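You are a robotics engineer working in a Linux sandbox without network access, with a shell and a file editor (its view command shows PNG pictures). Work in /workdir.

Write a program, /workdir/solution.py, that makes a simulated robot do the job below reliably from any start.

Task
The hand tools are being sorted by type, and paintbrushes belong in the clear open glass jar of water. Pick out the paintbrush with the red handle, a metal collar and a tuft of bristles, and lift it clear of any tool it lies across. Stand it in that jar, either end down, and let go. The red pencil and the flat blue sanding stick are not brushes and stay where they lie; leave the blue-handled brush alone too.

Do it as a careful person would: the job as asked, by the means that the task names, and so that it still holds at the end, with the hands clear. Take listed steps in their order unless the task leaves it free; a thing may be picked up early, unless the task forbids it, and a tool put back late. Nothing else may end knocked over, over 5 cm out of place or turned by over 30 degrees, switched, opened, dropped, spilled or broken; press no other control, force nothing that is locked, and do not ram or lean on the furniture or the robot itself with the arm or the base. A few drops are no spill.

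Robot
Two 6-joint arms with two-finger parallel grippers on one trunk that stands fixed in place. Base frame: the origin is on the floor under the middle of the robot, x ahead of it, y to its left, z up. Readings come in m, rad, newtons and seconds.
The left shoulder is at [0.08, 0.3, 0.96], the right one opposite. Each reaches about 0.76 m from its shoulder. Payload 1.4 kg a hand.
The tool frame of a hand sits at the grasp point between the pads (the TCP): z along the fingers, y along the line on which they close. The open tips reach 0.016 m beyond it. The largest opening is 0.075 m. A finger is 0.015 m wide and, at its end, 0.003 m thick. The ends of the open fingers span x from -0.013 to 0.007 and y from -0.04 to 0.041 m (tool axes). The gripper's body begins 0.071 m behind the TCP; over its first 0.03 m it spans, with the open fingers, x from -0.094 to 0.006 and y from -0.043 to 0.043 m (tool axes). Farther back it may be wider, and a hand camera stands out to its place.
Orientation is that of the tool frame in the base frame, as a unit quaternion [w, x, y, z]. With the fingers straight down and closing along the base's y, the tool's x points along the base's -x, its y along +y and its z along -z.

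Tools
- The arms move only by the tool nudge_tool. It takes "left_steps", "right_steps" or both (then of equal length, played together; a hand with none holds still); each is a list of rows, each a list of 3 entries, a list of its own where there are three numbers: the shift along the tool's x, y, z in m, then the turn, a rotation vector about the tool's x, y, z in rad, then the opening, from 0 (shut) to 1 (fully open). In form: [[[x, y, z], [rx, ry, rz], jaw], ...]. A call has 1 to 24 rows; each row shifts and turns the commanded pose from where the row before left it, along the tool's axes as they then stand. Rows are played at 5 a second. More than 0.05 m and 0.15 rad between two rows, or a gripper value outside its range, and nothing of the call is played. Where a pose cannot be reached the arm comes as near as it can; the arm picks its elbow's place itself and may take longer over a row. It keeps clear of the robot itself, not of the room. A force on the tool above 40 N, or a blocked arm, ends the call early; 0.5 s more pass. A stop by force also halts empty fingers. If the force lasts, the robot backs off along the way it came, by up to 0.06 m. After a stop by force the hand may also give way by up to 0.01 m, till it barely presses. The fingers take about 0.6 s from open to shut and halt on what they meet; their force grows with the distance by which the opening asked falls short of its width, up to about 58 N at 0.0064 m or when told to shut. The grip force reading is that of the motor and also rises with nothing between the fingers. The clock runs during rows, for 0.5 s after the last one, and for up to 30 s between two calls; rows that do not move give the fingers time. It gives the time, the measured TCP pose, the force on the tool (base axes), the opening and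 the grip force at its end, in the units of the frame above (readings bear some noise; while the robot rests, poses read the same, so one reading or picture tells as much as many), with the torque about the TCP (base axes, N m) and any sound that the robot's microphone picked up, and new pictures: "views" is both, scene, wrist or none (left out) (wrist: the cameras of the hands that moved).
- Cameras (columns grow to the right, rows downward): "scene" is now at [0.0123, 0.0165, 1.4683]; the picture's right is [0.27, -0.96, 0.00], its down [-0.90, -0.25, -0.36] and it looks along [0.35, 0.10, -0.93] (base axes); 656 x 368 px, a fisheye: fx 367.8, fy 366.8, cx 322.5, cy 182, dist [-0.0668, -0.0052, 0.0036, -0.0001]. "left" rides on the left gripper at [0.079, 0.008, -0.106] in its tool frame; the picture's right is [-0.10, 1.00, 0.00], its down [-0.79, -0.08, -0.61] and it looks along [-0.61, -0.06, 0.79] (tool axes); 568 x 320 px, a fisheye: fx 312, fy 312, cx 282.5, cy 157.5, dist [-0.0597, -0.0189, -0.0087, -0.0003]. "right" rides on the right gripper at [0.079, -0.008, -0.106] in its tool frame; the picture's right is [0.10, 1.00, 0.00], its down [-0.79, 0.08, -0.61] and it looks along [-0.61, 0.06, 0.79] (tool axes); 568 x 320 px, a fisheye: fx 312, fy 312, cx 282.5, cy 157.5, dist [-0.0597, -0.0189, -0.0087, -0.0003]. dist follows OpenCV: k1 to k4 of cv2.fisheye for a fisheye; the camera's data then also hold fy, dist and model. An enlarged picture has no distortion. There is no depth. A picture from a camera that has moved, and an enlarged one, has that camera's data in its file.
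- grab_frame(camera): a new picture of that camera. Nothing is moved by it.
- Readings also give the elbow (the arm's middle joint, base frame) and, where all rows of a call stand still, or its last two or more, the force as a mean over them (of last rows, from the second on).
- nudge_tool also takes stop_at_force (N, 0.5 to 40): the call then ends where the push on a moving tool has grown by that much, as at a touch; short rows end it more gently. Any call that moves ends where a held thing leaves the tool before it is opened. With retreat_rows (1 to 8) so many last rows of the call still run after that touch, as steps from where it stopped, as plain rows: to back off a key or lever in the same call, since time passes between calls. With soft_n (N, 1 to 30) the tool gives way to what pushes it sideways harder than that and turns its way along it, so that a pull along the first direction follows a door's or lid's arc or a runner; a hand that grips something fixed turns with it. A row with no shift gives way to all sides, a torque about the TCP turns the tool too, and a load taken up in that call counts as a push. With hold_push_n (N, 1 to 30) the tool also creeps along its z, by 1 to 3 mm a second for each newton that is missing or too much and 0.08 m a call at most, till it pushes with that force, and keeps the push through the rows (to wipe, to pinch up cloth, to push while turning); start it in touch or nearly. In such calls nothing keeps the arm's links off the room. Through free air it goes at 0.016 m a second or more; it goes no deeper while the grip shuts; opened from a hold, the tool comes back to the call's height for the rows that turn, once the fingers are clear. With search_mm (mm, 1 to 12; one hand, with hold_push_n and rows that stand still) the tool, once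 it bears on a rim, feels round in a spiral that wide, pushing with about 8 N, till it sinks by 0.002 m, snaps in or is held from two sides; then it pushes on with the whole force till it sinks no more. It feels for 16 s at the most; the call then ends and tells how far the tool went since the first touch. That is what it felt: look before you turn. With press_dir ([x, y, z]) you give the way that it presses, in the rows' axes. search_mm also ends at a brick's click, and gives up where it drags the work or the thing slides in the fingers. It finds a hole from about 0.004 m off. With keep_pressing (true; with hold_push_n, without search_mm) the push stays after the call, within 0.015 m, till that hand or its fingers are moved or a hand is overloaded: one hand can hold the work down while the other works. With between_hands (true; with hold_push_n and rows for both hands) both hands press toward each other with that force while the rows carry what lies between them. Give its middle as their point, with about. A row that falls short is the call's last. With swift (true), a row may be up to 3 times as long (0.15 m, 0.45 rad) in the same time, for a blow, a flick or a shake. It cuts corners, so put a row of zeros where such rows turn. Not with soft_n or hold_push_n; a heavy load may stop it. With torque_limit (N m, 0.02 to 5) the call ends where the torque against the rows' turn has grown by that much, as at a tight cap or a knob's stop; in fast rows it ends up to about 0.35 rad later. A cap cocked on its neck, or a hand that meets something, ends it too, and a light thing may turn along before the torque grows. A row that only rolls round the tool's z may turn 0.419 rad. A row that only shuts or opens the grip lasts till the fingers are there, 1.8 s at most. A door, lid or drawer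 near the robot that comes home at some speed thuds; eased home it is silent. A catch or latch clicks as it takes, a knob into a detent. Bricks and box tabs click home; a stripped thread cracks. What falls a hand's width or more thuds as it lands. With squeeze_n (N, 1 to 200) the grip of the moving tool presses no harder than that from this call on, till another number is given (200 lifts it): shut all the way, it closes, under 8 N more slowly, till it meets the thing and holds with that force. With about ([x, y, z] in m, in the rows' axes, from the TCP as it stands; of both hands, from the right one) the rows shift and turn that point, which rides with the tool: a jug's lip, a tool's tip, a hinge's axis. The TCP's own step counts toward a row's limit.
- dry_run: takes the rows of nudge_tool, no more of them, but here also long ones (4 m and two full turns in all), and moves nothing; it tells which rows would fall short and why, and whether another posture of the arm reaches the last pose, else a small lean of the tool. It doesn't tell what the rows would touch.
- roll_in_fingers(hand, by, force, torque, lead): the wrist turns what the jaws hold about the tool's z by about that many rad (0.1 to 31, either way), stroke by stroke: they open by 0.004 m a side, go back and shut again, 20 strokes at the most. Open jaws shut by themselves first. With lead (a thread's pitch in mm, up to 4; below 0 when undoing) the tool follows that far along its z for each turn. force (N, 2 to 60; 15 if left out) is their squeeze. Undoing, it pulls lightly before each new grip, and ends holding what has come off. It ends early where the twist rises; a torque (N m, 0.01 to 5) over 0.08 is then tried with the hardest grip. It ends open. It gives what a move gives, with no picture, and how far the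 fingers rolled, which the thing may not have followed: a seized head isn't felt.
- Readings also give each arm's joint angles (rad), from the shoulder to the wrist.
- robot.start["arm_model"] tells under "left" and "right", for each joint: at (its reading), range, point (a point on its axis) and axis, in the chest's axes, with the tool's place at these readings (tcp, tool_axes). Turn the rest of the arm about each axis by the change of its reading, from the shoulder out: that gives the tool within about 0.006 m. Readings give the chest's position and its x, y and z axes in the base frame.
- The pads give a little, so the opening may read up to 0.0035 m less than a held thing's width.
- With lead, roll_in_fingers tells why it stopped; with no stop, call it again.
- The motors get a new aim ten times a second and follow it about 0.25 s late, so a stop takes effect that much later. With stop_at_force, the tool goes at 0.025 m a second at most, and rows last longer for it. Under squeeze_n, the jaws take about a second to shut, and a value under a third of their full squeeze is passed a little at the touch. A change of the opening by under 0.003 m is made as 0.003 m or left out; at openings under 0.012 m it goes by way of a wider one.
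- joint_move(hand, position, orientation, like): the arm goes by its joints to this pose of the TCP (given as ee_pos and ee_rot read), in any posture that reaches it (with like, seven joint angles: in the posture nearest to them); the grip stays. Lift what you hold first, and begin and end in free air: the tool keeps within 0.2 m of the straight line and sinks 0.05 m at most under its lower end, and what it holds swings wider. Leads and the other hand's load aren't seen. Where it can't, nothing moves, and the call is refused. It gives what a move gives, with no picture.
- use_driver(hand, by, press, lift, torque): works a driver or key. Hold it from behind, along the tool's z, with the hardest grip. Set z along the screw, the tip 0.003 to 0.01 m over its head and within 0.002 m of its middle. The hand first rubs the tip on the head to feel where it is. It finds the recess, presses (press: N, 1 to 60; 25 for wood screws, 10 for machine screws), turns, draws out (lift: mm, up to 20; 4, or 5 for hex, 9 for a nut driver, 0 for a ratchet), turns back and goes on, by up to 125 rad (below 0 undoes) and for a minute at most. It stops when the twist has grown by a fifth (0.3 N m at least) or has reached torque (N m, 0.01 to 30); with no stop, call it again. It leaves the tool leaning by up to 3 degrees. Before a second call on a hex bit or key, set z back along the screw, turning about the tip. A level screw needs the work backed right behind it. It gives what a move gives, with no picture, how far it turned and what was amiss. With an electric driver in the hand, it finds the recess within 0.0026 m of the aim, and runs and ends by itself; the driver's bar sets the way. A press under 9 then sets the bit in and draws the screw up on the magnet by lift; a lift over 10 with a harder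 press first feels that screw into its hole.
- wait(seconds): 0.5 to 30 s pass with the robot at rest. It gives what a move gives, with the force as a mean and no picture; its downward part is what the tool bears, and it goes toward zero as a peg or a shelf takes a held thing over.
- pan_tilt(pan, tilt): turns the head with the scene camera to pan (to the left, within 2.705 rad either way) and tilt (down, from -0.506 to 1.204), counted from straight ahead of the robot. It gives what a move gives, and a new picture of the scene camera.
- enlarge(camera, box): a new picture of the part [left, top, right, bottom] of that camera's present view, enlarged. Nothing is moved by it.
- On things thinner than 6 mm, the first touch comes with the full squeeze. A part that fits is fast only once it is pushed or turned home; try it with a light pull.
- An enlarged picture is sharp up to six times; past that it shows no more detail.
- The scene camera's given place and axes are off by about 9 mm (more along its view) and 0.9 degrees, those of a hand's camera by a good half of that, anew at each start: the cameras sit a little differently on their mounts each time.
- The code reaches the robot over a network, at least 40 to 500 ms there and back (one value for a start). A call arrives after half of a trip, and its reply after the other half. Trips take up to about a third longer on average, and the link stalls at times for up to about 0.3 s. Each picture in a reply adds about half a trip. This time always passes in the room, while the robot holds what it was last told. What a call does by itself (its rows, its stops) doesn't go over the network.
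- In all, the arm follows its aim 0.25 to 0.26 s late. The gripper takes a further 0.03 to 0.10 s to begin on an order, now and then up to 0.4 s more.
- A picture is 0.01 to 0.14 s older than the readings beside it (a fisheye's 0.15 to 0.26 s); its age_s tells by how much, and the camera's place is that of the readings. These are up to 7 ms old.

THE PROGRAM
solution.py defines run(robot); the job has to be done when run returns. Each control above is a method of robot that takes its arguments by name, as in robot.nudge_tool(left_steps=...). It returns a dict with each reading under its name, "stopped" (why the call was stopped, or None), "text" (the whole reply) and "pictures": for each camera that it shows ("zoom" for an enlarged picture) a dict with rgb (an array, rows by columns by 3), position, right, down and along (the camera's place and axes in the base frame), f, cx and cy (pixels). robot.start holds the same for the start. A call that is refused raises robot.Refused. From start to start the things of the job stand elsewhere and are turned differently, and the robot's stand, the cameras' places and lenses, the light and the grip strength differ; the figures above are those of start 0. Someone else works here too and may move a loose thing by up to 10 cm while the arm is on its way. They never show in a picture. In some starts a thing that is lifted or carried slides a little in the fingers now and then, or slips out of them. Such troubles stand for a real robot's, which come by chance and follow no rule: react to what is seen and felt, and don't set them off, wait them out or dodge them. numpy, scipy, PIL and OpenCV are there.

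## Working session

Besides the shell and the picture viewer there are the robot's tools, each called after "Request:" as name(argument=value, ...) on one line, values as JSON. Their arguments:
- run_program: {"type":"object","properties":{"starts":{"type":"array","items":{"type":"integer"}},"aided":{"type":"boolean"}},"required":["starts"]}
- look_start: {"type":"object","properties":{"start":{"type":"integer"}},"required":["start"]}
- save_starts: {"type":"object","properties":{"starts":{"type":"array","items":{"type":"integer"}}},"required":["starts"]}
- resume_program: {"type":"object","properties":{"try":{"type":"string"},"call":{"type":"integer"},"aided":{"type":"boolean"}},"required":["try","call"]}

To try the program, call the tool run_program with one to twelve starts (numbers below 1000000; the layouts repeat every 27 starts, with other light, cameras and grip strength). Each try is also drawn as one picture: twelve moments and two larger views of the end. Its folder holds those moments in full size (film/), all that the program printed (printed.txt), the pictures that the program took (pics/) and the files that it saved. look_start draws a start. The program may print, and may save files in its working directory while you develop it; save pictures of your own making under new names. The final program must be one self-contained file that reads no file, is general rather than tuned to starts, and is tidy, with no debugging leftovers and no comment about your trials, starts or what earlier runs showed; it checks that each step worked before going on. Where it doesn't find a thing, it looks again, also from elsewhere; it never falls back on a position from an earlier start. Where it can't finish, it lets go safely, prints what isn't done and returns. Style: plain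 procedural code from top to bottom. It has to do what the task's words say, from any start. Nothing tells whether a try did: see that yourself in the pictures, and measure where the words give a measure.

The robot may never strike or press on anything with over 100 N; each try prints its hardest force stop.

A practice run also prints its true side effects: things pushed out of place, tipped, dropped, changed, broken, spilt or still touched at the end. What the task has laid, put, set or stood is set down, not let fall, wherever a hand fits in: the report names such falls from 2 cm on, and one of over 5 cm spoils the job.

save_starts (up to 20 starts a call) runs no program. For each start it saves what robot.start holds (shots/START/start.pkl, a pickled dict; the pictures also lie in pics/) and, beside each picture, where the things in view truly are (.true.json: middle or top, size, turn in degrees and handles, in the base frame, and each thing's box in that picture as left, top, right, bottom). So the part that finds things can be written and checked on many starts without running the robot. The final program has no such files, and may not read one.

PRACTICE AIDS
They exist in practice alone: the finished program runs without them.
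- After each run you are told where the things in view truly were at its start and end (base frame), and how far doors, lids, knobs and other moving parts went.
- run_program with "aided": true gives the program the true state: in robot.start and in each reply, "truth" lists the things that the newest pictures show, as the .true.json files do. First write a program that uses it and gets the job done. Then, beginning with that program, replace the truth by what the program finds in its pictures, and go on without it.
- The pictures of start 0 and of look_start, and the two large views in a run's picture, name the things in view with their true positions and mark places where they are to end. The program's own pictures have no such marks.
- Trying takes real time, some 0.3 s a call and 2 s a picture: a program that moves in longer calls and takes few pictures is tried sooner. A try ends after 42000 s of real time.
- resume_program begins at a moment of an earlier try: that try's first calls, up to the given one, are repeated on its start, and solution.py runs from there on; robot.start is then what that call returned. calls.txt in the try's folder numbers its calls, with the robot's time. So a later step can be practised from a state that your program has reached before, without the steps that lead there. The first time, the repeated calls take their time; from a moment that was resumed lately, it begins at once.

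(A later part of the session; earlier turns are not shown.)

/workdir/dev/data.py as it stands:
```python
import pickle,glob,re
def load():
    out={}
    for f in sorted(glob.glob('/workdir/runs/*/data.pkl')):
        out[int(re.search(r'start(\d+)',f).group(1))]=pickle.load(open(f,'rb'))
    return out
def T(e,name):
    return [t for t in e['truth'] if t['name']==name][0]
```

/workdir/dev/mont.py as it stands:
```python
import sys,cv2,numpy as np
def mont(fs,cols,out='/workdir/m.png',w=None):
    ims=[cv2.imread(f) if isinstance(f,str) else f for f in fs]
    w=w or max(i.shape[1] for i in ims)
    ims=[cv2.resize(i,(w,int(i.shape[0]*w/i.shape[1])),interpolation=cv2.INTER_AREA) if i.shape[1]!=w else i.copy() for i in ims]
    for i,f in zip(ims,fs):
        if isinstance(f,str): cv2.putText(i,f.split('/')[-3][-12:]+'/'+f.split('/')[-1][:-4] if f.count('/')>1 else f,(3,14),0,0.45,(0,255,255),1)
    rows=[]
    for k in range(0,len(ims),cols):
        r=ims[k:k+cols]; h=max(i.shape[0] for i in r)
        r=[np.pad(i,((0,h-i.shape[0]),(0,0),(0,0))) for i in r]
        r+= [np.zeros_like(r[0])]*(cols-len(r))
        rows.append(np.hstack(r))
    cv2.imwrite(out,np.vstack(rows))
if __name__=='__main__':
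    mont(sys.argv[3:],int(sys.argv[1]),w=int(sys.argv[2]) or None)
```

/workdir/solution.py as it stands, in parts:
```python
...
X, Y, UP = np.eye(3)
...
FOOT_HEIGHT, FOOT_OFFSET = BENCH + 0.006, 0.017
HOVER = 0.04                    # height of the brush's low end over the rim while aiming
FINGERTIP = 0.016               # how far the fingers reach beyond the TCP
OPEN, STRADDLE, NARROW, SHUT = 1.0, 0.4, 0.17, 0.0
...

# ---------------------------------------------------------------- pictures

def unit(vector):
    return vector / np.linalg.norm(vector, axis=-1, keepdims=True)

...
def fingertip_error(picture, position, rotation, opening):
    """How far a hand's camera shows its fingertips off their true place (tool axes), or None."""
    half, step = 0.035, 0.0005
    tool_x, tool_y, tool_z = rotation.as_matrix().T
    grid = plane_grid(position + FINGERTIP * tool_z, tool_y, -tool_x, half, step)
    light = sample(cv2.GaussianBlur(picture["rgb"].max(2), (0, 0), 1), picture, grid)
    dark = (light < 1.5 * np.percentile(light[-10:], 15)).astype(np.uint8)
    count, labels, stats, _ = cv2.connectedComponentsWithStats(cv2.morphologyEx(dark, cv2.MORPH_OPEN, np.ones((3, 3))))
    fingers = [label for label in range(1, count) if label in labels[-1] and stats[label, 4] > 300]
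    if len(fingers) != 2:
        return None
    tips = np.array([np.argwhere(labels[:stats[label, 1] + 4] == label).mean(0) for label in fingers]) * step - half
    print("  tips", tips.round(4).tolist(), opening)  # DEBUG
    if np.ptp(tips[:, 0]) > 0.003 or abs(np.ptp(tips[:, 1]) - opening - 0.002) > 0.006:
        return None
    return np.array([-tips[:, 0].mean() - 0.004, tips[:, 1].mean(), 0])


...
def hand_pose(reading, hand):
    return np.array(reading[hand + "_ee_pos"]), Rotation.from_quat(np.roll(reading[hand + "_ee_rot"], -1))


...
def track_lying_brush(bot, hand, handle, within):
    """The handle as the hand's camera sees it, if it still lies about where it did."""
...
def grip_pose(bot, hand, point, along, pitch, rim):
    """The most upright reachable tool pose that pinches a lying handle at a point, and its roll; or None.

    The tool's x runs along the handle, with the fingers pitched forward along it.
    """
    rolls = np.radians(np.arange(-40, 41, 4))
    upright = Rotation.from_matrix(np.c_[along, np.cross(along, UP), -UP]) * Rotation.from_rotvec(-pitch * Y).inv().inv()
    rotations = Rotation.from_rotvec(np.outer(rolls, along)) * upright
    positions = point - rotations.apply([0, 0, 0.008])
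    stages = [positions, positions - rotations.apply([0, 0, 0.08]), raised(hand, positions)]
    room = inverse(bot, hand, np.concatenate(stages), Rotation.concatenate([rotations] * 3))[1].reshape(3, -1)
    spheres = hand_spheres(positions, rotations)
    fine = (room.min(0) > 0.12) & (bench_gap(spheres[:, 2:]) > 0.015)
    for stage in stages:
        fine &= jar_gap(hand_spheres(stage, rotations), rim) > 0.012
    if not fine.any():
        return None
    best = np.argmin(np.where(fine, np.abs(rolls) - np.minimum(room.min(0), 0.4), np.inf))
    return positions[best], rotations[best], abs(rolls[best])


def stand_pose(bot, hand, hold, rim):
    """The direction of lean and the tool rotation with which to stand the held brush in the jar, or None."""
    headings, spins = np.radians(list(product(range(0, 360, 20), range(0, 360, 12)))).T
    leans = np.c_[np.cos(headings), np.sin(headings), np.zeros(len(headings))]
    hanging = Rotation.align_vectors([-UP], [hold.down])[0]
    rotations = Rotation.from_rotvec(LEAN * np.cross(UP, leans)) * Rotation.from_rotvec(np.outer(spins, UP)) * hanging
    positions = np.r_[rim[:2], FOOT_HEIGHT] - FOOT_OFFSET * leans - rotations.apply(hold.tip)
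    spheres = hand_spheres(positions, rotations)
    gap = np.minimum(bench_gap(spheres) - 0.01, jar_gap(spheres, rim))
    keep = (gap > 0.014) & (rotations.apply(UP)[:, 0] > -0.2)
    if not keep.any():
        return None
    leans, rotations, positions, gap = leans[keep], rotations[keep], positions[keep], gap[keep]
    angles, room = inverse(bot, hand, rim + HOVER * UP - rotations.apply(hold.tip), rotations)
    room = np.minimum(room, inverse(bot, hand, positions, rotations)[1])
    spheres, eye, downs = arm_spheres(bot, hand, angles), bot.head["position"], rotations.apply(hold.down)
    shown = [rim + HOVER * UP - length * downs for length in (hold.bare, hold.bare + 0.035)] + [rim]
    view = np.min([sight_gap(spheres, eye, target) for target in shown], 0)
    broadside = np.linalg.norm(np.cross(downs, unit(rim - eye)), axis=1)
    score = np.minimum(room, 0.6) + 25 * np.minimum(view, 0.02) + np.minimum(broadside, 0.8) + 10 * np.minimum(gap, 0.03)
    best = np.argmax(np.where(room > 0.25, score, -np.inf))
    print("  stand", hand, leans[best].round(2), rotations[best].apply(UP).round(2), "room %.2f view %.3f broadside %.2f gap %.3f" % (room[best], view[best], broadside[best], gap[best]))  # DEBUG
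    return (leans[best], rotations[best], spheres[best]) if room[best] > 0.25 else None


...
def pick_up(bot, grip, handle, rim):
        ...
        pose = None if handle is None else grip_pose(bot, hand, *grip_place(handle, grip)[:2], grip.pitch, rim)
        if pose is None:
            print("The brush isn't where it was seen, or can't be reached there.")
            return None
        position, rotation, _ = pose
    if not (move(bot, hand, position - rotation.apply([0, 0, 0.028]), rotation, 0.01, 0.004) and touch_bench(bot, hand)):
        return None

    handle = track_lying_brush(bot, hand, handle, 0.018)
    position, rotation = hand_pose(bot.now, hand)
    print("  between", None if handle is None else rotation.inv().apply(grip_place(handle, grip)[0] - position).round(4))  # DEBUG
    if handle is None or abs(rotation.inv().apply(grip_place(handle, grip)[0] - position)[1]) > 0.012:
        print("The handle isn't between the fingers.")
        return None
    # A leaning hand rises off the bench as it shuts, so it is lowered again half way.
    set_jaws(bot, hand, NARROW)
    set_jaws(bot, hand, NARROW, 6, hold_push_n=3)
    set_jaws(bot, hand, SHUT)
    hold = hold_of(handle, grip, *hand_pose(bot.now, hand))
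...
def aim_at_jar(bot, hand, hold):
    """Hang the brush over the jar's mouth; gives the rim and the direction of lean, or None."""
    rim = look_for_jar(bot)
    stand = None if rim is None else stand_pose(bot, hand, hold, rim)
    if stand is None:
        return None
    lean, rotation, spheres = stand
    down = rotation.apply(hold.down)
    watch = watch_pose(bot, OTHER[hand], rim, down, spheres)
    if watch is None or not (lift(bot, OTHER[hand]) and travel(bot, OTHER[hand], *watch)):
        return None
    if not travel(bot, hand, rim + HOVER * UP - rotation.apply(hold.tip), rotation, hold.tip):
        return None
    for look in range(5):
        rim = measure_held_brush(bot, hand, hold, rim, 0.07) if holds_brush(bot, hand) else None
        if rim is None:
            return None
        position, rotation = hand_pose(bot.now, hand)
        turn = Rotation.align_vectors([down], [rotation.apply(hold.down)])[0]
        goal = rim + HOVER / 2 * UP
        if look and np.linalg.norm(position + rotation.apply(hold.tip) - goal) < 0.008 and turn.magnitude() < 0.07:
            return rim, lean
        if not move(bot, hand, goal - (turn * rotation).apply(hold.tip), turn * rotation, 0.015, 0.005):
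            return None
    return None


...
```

```bash
cd /workdir; sed -i 's/Rotation.from_rotvec(-pitch \* Y).inv().inv()/Rotation.from_rotvec(pitch * Y)/; s/- opening - 0.002) > 0.006/- opening - 0.0045) > 0.005/' solution.py; cd dev; python3 t3.py 2>&1 | cut -c1-220
```

```text
28 [ 0.47  -0.061] [((F, F), ((13.0), (13.0), -0.01)), ((F, F), ((13.0), (13.0), -0.0)), ((F, F), ((13.0), (15.0), -0.03)), ((T, T), ((6.0), (12.0), 0.38))]
  stand left [1. 0. 0.] [ 0.1  -0.89 -0.44] room 0.66 view 0.036 broadside 0.88 gap 0.041
  grip left True 1 [20.  4.] 0.13 [ 0.065 -0.342 -0.937] 1.3s
  watch right [60. 20.] room 0.95 view 0.058 crossing 0.87 apart 0.153
  tips [[-0.0032, -0.0163], [-0.0027, 0.019]] 0.0296
29 [ 0.675 -0.086] [((F, F), ((13.0), (13.0), -0.0)), ((F, F), ((13.0), (13.0), -0.0)), ((F, F), ((12.0), (14.25), -0.02)), ((T, T), ((5.25), (11.0), 0.32))]
  stand left [0.17 0.98 0.  ] [ 0.84 -0.51 -0.2 ] room 0.97 view 0.020 broadside 0.79 gap 0.040
  grip left True 1 [20. 12.] 0.13 [ 0.204 -0.337 -0.919] 1.3s
  watch right [60. 20.] room 0.53 view 0.058 crossing 0.66 apart 0.154
  tips [[-0.0007, -0.0148], [-0.0001, 0.0201]] 0.0301
30 [ 0.506 -0.091] [((F, F), ((13.0), (13.0), -0.01)), ((F, F), ((13.0), (13.0), -0.01)), ((F, F), ((13.0), (15.0), -0.02)), ((T, T), ((6.0), (11.0), 0.34))]
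  stand left [0.94 0.34 0.  ] [ 0.31 -0.87 -0.38] room 0.82 view 0.036 broadside 0.88 gap 0.041
  grip left True 1 [20. 20.] 0.13 [ 0.32  -0.343 -0.883] 1.3s
  watch right [60. 20.] room 0.88 view 0.058 crossing 0.82 apart 0.168
  tips [[-0.0052, -0.0195], [-0.0047, 0.0142]] 0.0304
31 [ 0.481 -0.055] [((F, F), ((13.25), (14.0), 0.0)), ((F, F), ((13.0), (13.0), 0.0)), ((F, F), ((13.0), (15.0), -0.03)), ((T, T), ((6.25), (12.0), 0.36))]
  stand left [1. 0. 0.] [ 0.26 -0.81 -0.52] room 0.75 view 0.036 broadside 0.89 gap 0.041
  grip left True 1 [20. 12.] 0.13 [ 0.201 -0.339 -0.919] 1.2s
  watch right [60. 20.] room 0.95 view 0.058 crossing 0.86 apart 0.152
  tips [[-0.0056, -0.0212], [-0.0057, 0.0128]] 0.0302
32 [ 0.589 -0.162] [((F, F), ((14.0), (14.0), -0.0)), ((F, F), ((14.0), (14.0), -0.0)), ((F, F), ((13.0), (15.0), -0.02)), ((T, T), ((6.0), (12.0), 0.35))]
  stand left [0.5  0.87 0.  ] [ 0.57 -0.81 -0.17] room 0.97 view 0.032 broadside 0.81 gap 0.040
  grip left True 1 [20. 16.] 0.13 [ 0.257 -0.344 -0.903] 1.2s
  watch right [60. 28.] room 0.43 view 0.058 crossing 0.78 apart 0.153
  tips [[-0.0017, 0.0213], [-0.0012, -0.0148]] 0.0307
33 [ 0.553 -0.217] [((F, F), ((13.0), (13.0), -0.01)), ((F, F), ((13.0), (13.0), -0.0)), ((F, F), ((13.0), (15.0), -0.03)), ((T, T), ((6.0), (11.0), 0.36))]
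  stand left [0.5  0.87 0.  ] [ 0.57 -0.81 -0.17] room 0.98 view 0.030 broadside 0.78 gap 0.040
  grip left True 1 [20.  4.] 0.13 [ 0.061 -0.343 -0.937] 1.3s
  watch right [60. 28.] room 0.38 view 0.058 crossing 0.82 apart 0.153
  tips [[-0.0022, -0.0156], [-0.0017, 0.0189]] 0.0303
34 [0.508 0.01 ] [((F, F), ((14.0), (14.0), -0.01)), ((F, F), ((14.0), (14.0), -0.0)), ((F, F), ((13.0), (15.0), -0.02)), ((T, T), ((6.0), (11.25), 0.33))]
  stand left [1. 0. 0.] [ 0.26 -0.81 -0.52] room 0.66 view 0.037 broadside 0.90 gap 0.041
  grip left True 1 [20. 16.] 0.13 [ 0.259 -0.342 -0.903] 1.3s
  watch right [60. 20.] room 1.05 view 0.058 crossing 0.82 apart 0.152
  tips [[-0.0027, -0.0187], [-0.0032, 0.0153]] 0.0302
35 [ 0.551 -0.137] [((F, F), ((13.0), (13.0), -0.01)), ((F, F), ((13.0), (13.0), -0.01)), ((F, F), ((12.0), (14.0), -0.02)), ((T, T), ((5.0), (11.0), 0.32))]
  stand left [0.77 0.64 0.  ] [ 0.2  -0.97 -0.14] room 0.60 view 0.035 broadside 0.86 gap 0.035
  grip left True 1 [20.  4.] 0.13 [ 0.069 -0.341 -0.937] 1.4s
  watch right [60. 28.] room 0.55 view 0.058 crossing 0.81 apart 0.156
  tips [[-0.0026, -0.0187], [-0.0022, 0.0139]] 0.0307
36 [ 0.474 -0.151] [((F, F), ((13.0), (13.0), -0.01)), ((F, F), ((13.0), (13.0), -0.0)), ((F, F), ((12.0), (15.0), -0.03)), ((T, T), ((6.0), (11.0), 0.33))]
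  stand left [0.94 0.34 0.  ] [ 0.15 -0.95 -0.29] room 0.70 view 0.035 broadside 0.86 gap 0.041
  grip left True 1 [20.  4.] 0.13 [ 0.07  -0.341 -0.937] 1.4s
  watch right [60. 20.] room 0.72 view 0.058 crossing 0.86 apart 0.169
  tips [[0.0004, -0.0225], [0.0008, 0.0119]] 0.0304
38 [ 0.618 -0.084] [((F, F), ((13.25), (13.0), -0.0)), ((F, F), ((13.0), (13.0), -0.01)), ((F, F), ((13.0), (15.0), -0.03)), ((T, T), ((6.0), (11.0), 0.34))]
  stand left [0.5  0.87 0.  ] [ 0.57 -0.81 -0.17] room 0.94 view 0.034 broadside 0.84 gap 0.040
  grip left True 1 [20. 16.] 0.13 [ 0.257 -0.344 -0.903] 1.3s
  watch right [70. 20.] room 0.41 view 0.058 crossing 0.78 apart 0.178
  tips [[-0.0042, -0.017], [-0.0037, 0.0143]] 0.0297
39 [ 0.466 -0.135] [((F, F), ((13.0), (13.0), -0.01)), ((F, F), ((13.0), (13.0), -0.0)), ((F, F), ((12.25), (14.25), -0.03)), ((T, T), ((6.0), (11.0), 0.32))]
  stand left [0.94 0.34 0.  ] [ 0.15 -0.95 -0.29] room 0.69 view 0.035 broadside 0.86 gap 0.041
  grip left True 1 [20.  4.] 0.13 [ 0.069 -0.341 -0.937] 1.4s
  watch right [60. 20.] room 0.77 view 0.058 crossing 0.85 apart 0.169
  tips [[-0.0101, -0.0145], [-0.0097, 0.0184]] 0.0296
40 [ 0.685 -0.021] [((F, F), ((13.0), (13.0), -0.01)), ((F, F), ((14.0), (14.0), -0.0)), ((F, F), ((13.0), (15.0), -0.02)), ((T, T), ((6.0), (13.0), 0.32))]
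  stand left [0.17 0.98 0.  ] [ 0.74 -0.66 -0.12] room 0.97 view 0.032 broadside 0.82 gap 0.031
  grip left True 1 [20. 12.] 0.13 [ 0.201 -0.339 -0.919] 1.5s
  watch right [60. 20.] room 0.56 view 0.058 crossing 0.61 apart 0.171
  tips [[-0.0086, 0.0176], [-0.0082, -0.0183]] 0.0301
```

Request:
run_program(starts=[41], aided=true)

```text
start 41: the program ran to its end; ended at 68 s after 53 calls; force stops 0; side effects: none; picture: runs/007_start41/film.png
truly, at the start (base frame, m): red paintbrush middle [0.57, 0.098, 0.809], turned -90.0 degrees; rinse jar middle [0.594, -0.176, 0.836], turned -103.0 degrees; pencil middle [0.46, 0.12, 0.804], turned -80.0 degrees; sanding stick middle [0.57, 0.1, 0.803], turned -20.0 degrees; lilac tape piece middle [0.812, -0.281, 0.807], its own corners [[0.79, -0.264, 0.813], [0.791, -0.3, 0.812], [0.836, -0.298, 0.806], [0.834, -0.262, 0.806]], 100% lying open; lilac tape piece middle [0.813, -0.33, 0.807], its own corners [[0.793, -0.31, 0.812], [0.79, -0.346, 0.813], [0.835, -0.35, 0.806], [0.837, -0.314, 0.806]], 100% lying open; lilac tape piece middle [0.811, -0.378, 0.807], its own corners [[0.789, -0.361, 0.813], [0.79, -0.397, 0.813], [0.835, -0.395, 0.806], [0.833, -0.359, 0.806]], 100% lying open
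truly, at the end (base frame, m): red paintbrush middle [0.6, -0.152, 0.873], turned -109.0 degrees; rinse jar middle [0.594, -0.176, 0.836], turned -103.0 degrees; pencil middle [0.46, 0.12, 0.804], turned -80.0 degrees; sanding stick middle [0.57, 0.1, 0.803], turned -20.0 degrees
truly, parts that move: airbrush power button slides from 0 (shut) to 2 (open) mm: -0 at the start, -0 to -0 on the way, -0 at the end; airbrush trigger slides from 0 (shut) to 4 (open) mm: -0 at the start, -0 to -0 on the way, -0 at the end; tweezers leg turns from 4 (shut) to 0 (open) degrees: 4.2 at the start, 4.2 to 4.2 on the way, 4.2 at the end
.6 [0.5739 0.1523 0.8468] [ 0.0024 -0.001   0.0063] 0.0085
  move left 17.4 [0.572  0.1524 0.841 ] [ 0.0005 -0.0009  0.0005] 0.0016
  touch [0.5748 0.1491 0.8257] [ 0.0028 -0.0033 -0.0153] [-3.5, 1.4, 3.7]
  touch [0.5747 0.1489 0.8254] [-0.0001 -0.0002 -0.0003] [-7.0, 2.5, 4.7]
  track [[0.5725, 0.1817, 0.807], [0.569, 0.0719, 0.807]] (True, False) (np.float64(5.0), np.float64(12.0), 0.0) [-0.0045 -0.0032  0.    ]
  between [0.0045 0.0058 0.0205]
  shut 0.0039 [0.5771 0.1454 0.8254] namespace(pinch=array([0.00121803, 0.        , 0.01897116]), down=array([0.93674537, 0.        , 0.35001159]), tip=array([0.12299493, 0.        , 0.06447267]), bare=0.043)
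  rim [ 0.588 -0.172  0.87 ] 0.73
  stand left [0.5  0.87 0.  ] [ 0.41 -0.9  -0.1 ] room 0.86 view 0.036 broadside 0.81 gap 0.030
  watch right [60. 28.] room 0.41 view 0.065 crossing 0.79 apart 0.161
  rim [ 0.588 -0.172  0.87 ] 0.71
  align 0.75 [ 1.41  0.9  -1.19  1.09 -0.44]
  measured: end moved [-0.008   0.0205 -0.0323] turned 7.4 error [0.0145 0.0272 0.    ] middle-rim [0.0149 0.0574 0.093 ] [-0.337 -0.325 -0.884] [array([0.015, 0.055, 0.094])]
  move left 44.7 [ 0.6052 -0.1186  1.0169] [ 0.0024 -0.0021 -0.0237] 0.0267
  move left 45.7 [ 0.6023 -0.1157  1.051 ] [-0.0005  0.0008  0.0104] 0.0126
  move left 46.5 [ 0.6013 -0.116   1.0479] [-0.0015  0.0005  0.0073] 0.0089
  move left 47.3 [ 0.6022 -0.1158  1.0459] [-0.0006  0.0007  0.0053] 0.0064
  rim [ 0.5735 -0.1992  0.87  ] 0.67
  align 0.72 [ 1.24  2.42  0.92  0.68 -0.57]
  measured: end moved [-0.001   0.0005 -0.0034] turned 0.8 error [-0.0006  0.0001  0.    ] middle-rim [0.0188 0.0343 0.0998] [-0.218 -0.388 -0.896] [array([0.019, 0.034, 0.101])]
  move left 49.6 [ 0.5989 -0.1235  1.0103] [ 0.0005 -0.0001  0.0063] 0.0067
  move left 50.5 [ 0.598  -0.123   1.0057] [-0.0004  0.0004  0.0017] 0.0022
  move left 52.0 [ 0.5946 -0.1312  0.967 ] [ 0.0007 -0.0001 -0.001 ] 0.0015
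  move left 53.0 [ 0.594  -0.1319  0.9592] [ 0.0001 -0.0008 -0.0008] 0.0014
  lowered [{'name': 'red paintbrush', 'centre': [0.605, -0.157, 0.885], 'size': [0.174, 0.007, 0.007], 'yaw': -120.0, 'tilt': 101, 'foot_top_z': [0.805, 0.965]}, {'name': 'rinse jar', 'centre': [0.594, -0.176, 0.836], 'size': [0.066, 0.066, 0.072], 'yaw': -103.0, 'tilt': 0, 'foot_top_z': [0.8, 0.872]}]
  rim [ 0.5741 -0.1993  0.87  ] 0.75
  align 0.64 [ 1.2   2.43  1.03  0.87 -0.4 ]
  stands [0.0054 0.0227 0.    ] [0.19 0.58 0.8 ] [ 0.575 -0.191  0.85 ] [ 0.595 -0.129  0.936]
The red brush stands in the jar.
```

```bash
cd /workdir; cat runs/007_start41/printed.txt | cut -c1-260; ls runs/007_start41 runs/007_start41/pics; cat runs/007_start41/calls.txt | cut -c1-160
```

```text
  rim [ 0.588 -0.172  0.87 ] 0.72
  bar [[0.462, 0.055, 0.807], [0.438, 0.19, 0.807]] 0.137 False False (np.float64(13.0), np.float64(13.0), -0.01)
  bar [[0.438, 0.19, 0.807], [0.462, 0.055, 0.807]] 0.137 False False (np.float64(13.0), np.float64(13.0), 0.0)
  bar [[0.564, 0.063, 0.807], [0.562, 0.194, 0.807]] 0.132 False False (np.float64(13.0), np.float64(14.25), -0.02)
  bar [[0.562, 0.194, 0.807], [0.564, 0.063, 0.807]] 0.132 True True (np.float64(6.0), np.float64(11.0), 0.37)
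  stand left [0.5  0.87 0.  ] [ 0.57 -0.81 -0.17] room 0.93 view 0.031 broadside 0.81 gap 0.040
grip {'hand': 'left', 'tuft_down': True, 'flip': 1, 'pitch': np.float64(0.3490658503988659), 'length': 0.13, 'cost': np.float64(-0.06981317007977318)} 0.06981317007977318
  move left 11.2 [0.5595 0.1762 0.8907] [ 0.0026 -0.0035  0.0012] 0.005
  tips [[-0.0066, 0.0201], [-0.0062, -0.0138]] 0.0304
  track [[0.579, 0.1828, 0.807], [0.5761, 0.0792, 0.807]] (True, False) (np.float64(5.0), np.float64(12.0), 0.0) [ 0.0165 -0.0109  0.    ]
  move left 12.4 [0.5735 0.1618 0.8652] [0.0028 0.003  0.0042] 0.0068
  track [[0.5762, 0.1803, 0.807], [0.5726, 0.0718, 0.807]] (True, False) (np.float64(5.0), np.float64(13.0), 0.0) [-0.0028 -0.0025  0.    ]
  move left 13.7 [0.5646 0.1494 0.8392] [-0.005  -0.0018 -0.0078] 0.011
  move left 14.5 [0.5661 0.1502 0.8429] [-0.0035 -0.001  -0.0041] 0.0068
  move left 15.3 [0.5714 0.1504 0.8506] [ 0.0018 -0.0008  0.0036] 0.005
  track [[0.5771, 0.1848, 0.807], [0.574, 0.0658, 0.807]] (True, False) (np.float64(4.0), np.float64(12.0), 0.0) [0.0009 0.0045 0.    ]
  move left 16.6 [0.5739 0.1523 0.8468] [ 0.0024 -0.001   0.0063] 0.0085
  move left 17.4 [0.572  0.1524 0.841 ] [ 0.0005 -0.0009  0.0005] 0.0016
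  touch [0.5748 0.1491 0.8257] [ 0.0028 -0.0033 -0.0153] [-3.5, 1.4, 3.7]
  touch [0.5747 0.1489 0.8254] [-0.0001 -0.0002 -0.0003] [-7.0, 2.5, 4.7]
  track [[0.5725, 0.1817, 0.807], [0.569, 0.0719, 0.807]] (True, False) (np.float64(5.0), np.float64(12.0), 0.0) [-0.0045 -0.0032  0.    ]
  between [0.0045 0.0058 0.0205]
  shut 0.0039 [0.5771 0.1454 0.8254] namespace(pinch=array([0.00121803, 0.        , 0.01897116]), down=array([0.93674537, 0.        , 0.35001159]), tip=array([0.12299493, 0.        , 0.06447267]), bare=0.043)
  rim [ 0.588 -0.172  0.87 ] 0.73
  stand left [0.5  0.87 0.  ] [ 0.41 -0.9  -0.1 ] room 0.86 view 0.036 broadside 0.81 gap 0.030
  watch right [60. 28.] room 0.41 view 0.065 crossing 0.79 apart 0.161
  rim [ 0.588 -0.172  0.87 ] 0.71
  align 0.75 [ 1.41  0.9  -1.19  1.09 -0.44]
  measured: end moved [-0.008   0.0205 -0.0323] turned 7.4 error [0.0145 0.0272 0.    ] middle-rim [0.0149 0.0574 0.093 ] [-0.337 -0.325 -0.884] [array([0.015, 0.055, 0.094])]
  move left 44.7 [ 0.6052 -0.1186  1.0169] [ 0.0024 -0.0021 -0.0237] 0.0267
  move left 45.7 [ 0.6023 -0.1157  1.051 ] [-0.0005  0.0008  0.0104] 0.0126
  move left 46.5 [ 0.6013 -0.116   1.0479] [-0.0015  0.0005  0.0073] 0.0089
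  move left 47.3 [ 0.6022 -0.1158  1.0459] [-0.0006  0.0007  0.0053] 0.0064
  rim [ 0.5735 -0.1992  0.87  ] 0.67
  align 0.72 [ 1.24  2.42  0.92  0.68 -0.57]
  measured: end moved [-0.001   0.0005 -0.0034] turned 0.8 error [-0.0006  0.0001  0.    ] middle-rim [0.0188 0.0343 0.0998] [-0.218 -0.388 -0.896] [array([0.019, 0.034, 0.101])]
  move left 49.6 [ 0.5989 -0.1235  1.0103] [ 0.0005 -0.0001  0.0063] 0.0067
  move left 50.5 [ 0.598  -0.123   1.0057] [-0.0004  0.0004  0.0017] 0.0022
  move left 52.0 [ 0.5946 -0.1312  0.967 ] [ 0.0007 -0.0001 -0.001 ] 0.0015
  move left 53.0 [ 0.594  -0.1319  0.9592] [ 0.0001 -0.0008 -0.0008] 0.0014
  lowered [{'name': 'red paintbrush', 'centre': [0.605, -0.157, 0.885], 'size': [0.174, 0.007, 0.007], 'yaw': -120.0, 'tilt': 101, 'foot_top_z': [0.805, 0.965]}, {'name': 'rinse jar', 'centre': [0.594, -0.176, 0.836], 'size': [0.066, 0.066, 0.072], 'yaw': -103
  rim [ 0.5741 -0.1993  0.87  ] 0.75
  align 0.64 [ 1.2   2.43  1.03  0.87 -0.4 ]
  stands [0.0054 0.0227 0.    ] [0.19 0.58 0.8 ] [ 0.575 -0.191  0.85 ] [ 0.595 -0.129  0.936]
The red brush stands in the jar.
runs/007_start41:
calls.txt
film
film.png
pics
printed.txt
solution.py

runs/007_start41/pics:
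000_left.json
000_left.png
000_right.json
000_right.png
000_scene.json
000_scene.png
001_scene.json
001_scene.png
002_zoom.json
002_zoom.png
003_zoom.json
003_zoom.png
004_zoom.json
004_zoom.png
005_zoom.json
005_zoom.png
010_zoom.json
010_zoom.png
012_zoom.json
012_zoom.png
017_zoom.json
017_zoom.png
023_zoom.json
023_zoom.png
029_zoom.json
029_zoom.png
030_zoom.json
030_zoom.png
037_zoom.json
037_zoom.png
038_zoom.json
038_zoom.png
039_right.json
039_right.png
045_zoom.json
045_zoom.png
046_zoom.json
046_zoom.png
047_right.json
047_right.png
053_right.json
053_right.png
061_zoom.json
061_zoom.png
062_zoom.json
062_zoom.png
1 1.1 s pan_tilt
2 1.2 s enlarge
3 1.5 s enlarge
4 1.6 s enlarge
5 1.9 s enlarge
6 5.2 s nudge_tool
7 10.0 s nudge_tool
8 11.2 s nudge_tool
9 11.3 s enlarge
10 12.4 s nudge_tool
11 12.5 s enlarge
12 13.7 s nudge_tool
13 14.5 s nudge_tool
14 15.3 s nudge_tool
15 15.4 s enlarge
16 16.6 s nudge_tool
17 17.4 s nudge_tool
18 20.3 s nudge_tool
19 21.9 s nudge_tool
20 22.0 s enlarge
21 23.5 s nudge_tool
22 25.3 s nudge_tool
23 26.7 s nudge_tool
24 29.1 s nudge_tool
25 29.2 s enlarge
26 29.4 s enlarge
27 31.5 s nudge_tool
28 34.9 s nudge_tool
29 40.3 s nudge_tool
30 42.9 s nudge_tool
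31 43.0 s enlarge
32 43.1 s enlarge
33 43.6 s grab_frame
34 44.7 s nudge_tool
35 45.7 s nudge_tool
36 46.5 s nudge_tool
37 47.3 s nudge_tool
38 47.4 s enlarge
39 47.5 s enlarge
40 48.0 s grab_frame
41 49.6 s nudge_tool
42 50.5 s nudge_tool
43 52.0 s nudge_tool
44 53.0 s nudge_tool
45 53.1 s grab_frame
46 54.6 s nudge_tool
47 56.0 s nudge_tool
48 58.1 s nudge_tool
49 63.6 s nudge_tool
50 64.5 s nudge_tool
51 64.6 s enlarge
52 64.7 s enlarge
53 67.7 s nudge_tool
```

View /workdir/runs/007_start41/film.png

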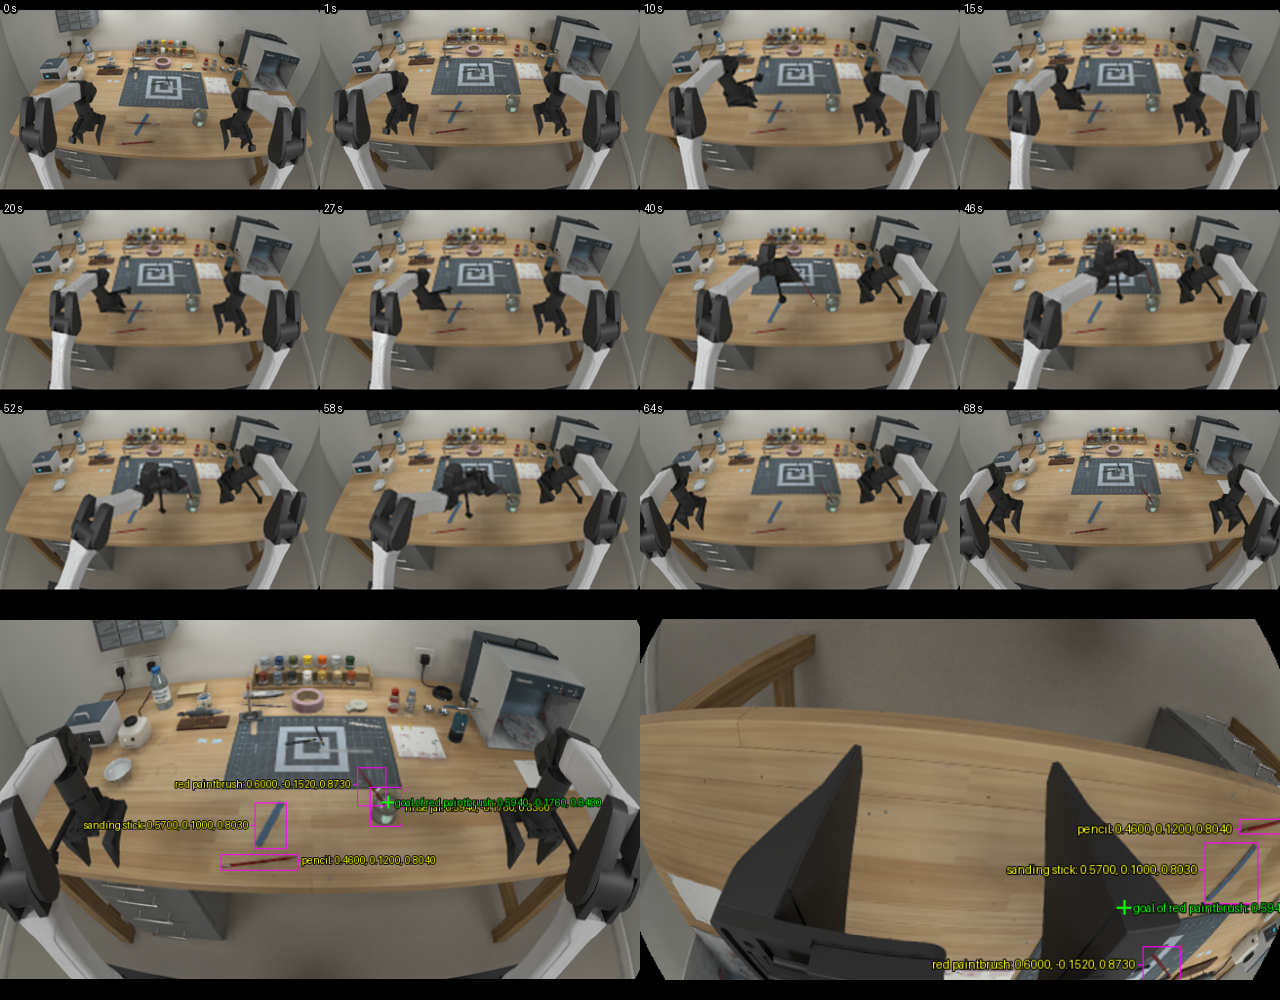

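```bash
cd /workdir; P=runs/007_start41/pics; python3 dev/mont.py 4 400 $P/010_zoom.png $P/012_zoom.png $P/017_zoom.png $P/023_zoom.png $P/037_zoom.png $P/038_zoom.png $P/045_zoom.png $P/046_zoom.png $P/061_zoom.png $P/062_zoom.png $P/053_right.png $P/005_zoom.png
```

```text
(no output)
```

View /workdir/m.png

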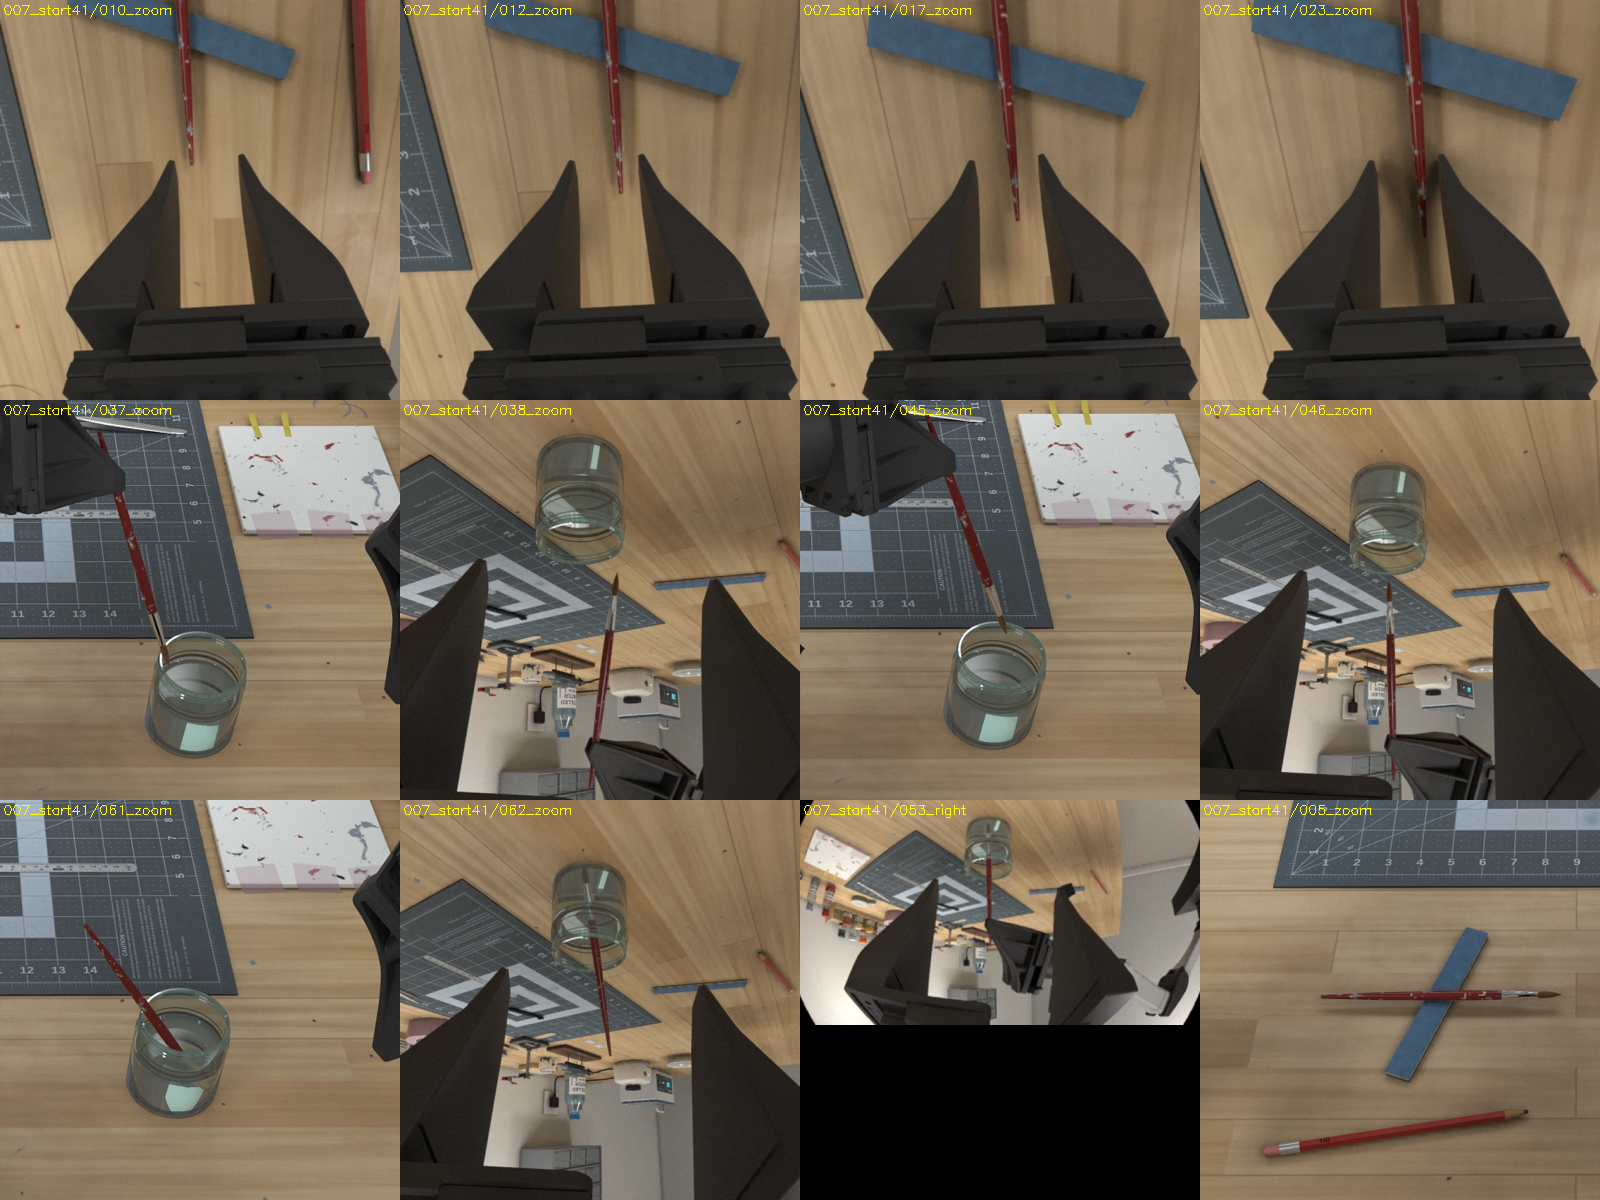

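```bash
cd /workdir; python3 - <<'E'
import re
s=open('solution.py').read()
s=s.replace('''HOVER = 0.04                    # height of the brush's low end over the rim while aiming
''','''HOVER, AIM = 0.06, 0.02         # heights of the brush's low end over the rim on arriving and for aiming
''')
s=s.replace("goal = rim + HOVER / 2 * UP","goal = rim + AIM * UP")
s=s.replace("for length in (hold.bare, hold.bare + 0.035)] + [rim]","for length in (hold.bare, hold.bare + 0.035)] + [rim]")
s=s.replace('''    handle = track_lying_brush(bot, hand, handle, 0.018)
    position, rotation = hand_pose(bot.now, hand)
''','''    # With the fingertips on the bench, the handle lies just below the TCP, whatever height that reads.
    position, rotation = hand_pose(bot.now, hand)
    handle[:, 2] = position[2] - 0.011
    handle = track_lying_brush(bot, hand, handle, 0.018)
''')
s=re.sub(r'^(\s*)print\((.*)# DEBUG$',r'\1log(\2# DEBUG',s,flags=re.M)
s=s.replace('''

# ---------------------------------------------------------------- pictures
''','''def log(*a): open("log.txt", "a").write(" ".join(map(str, a)).replace("np.float64", "") + "\\n")  # DEBUG


# ---------------------------------------------------------------- pictures
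''',1)
open('solution.py','w').write(s)
E
grep -n "log(" solution.py | cut -c1-100
```

```text
41:def log(*a): open("log.txt", "a").write(" ".join(map(str, a)).replace("np.float64", "") + "\n")  
81:    mix = np.log(cv2.GaussianBlur(picture["rgb"].astype(np.float32), (0, 0), 0.7) + 10) @ np.floa
131:    log("  align", np.round(-best.fun, 2), best.x.round(2))  # DEBUG
204:    log("  tips", tips.round(4).tolist(), opening)  # DEBUG
315:        log("  move", hand, bot.now["t"], here, (here - position).round(4), round(miss, 4))  # D
368:        log("  touch", after, (after - before).round(4), bot.now[hand + "_wrist_force"])  # DEBU
416:    log("  rim", rim.round(4), round(float(clearness), 2))  # DEBUG
440:                log("  bar", bar.round(3).tolist(), round(length, 3), tapers, tufted, brush_mark
470:        log("  track", bar.round(4).tolist(), marks, brush_marks.last, (bar[end] - handle[end]).
506:        log("  no bar from above")  # DEBUG
512:        log("  no bar from beside")  # DEBUG
520:    log("  measured: end moved", (bar[1] - red_end).round(4), "turned", np.degrees(np.linalg.nor
539:                log("  stands", (mouth - rim).round(4), rising.round(2), low.round(3), high.roun
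589:    log("  stand", hand, leans[best].round(2), rotations[best].apply(UP).round(2), "room %.2f vi
611:    log("  watch", watcher, np.degrees([headings[best], heights[best]]), "room %.2f view %.3f cr
673:    log("  between", None if handle is None else rotation.inv().apply(grip_place(handle, grip)[0
682:    log("  shut", bot.now[hand + "_grip_width"], hand_pose(bot.now, hand)[0], hold)  # DEBUG
726:    log("  lowered", [t for t in (bot.robot.grab_frame(camera=OTHER[hand]).get("truth") or []) i
769:        log("grip", grip and {k: v for k, v in vars(grip).items() if k != "pose"}, grip and grip
```

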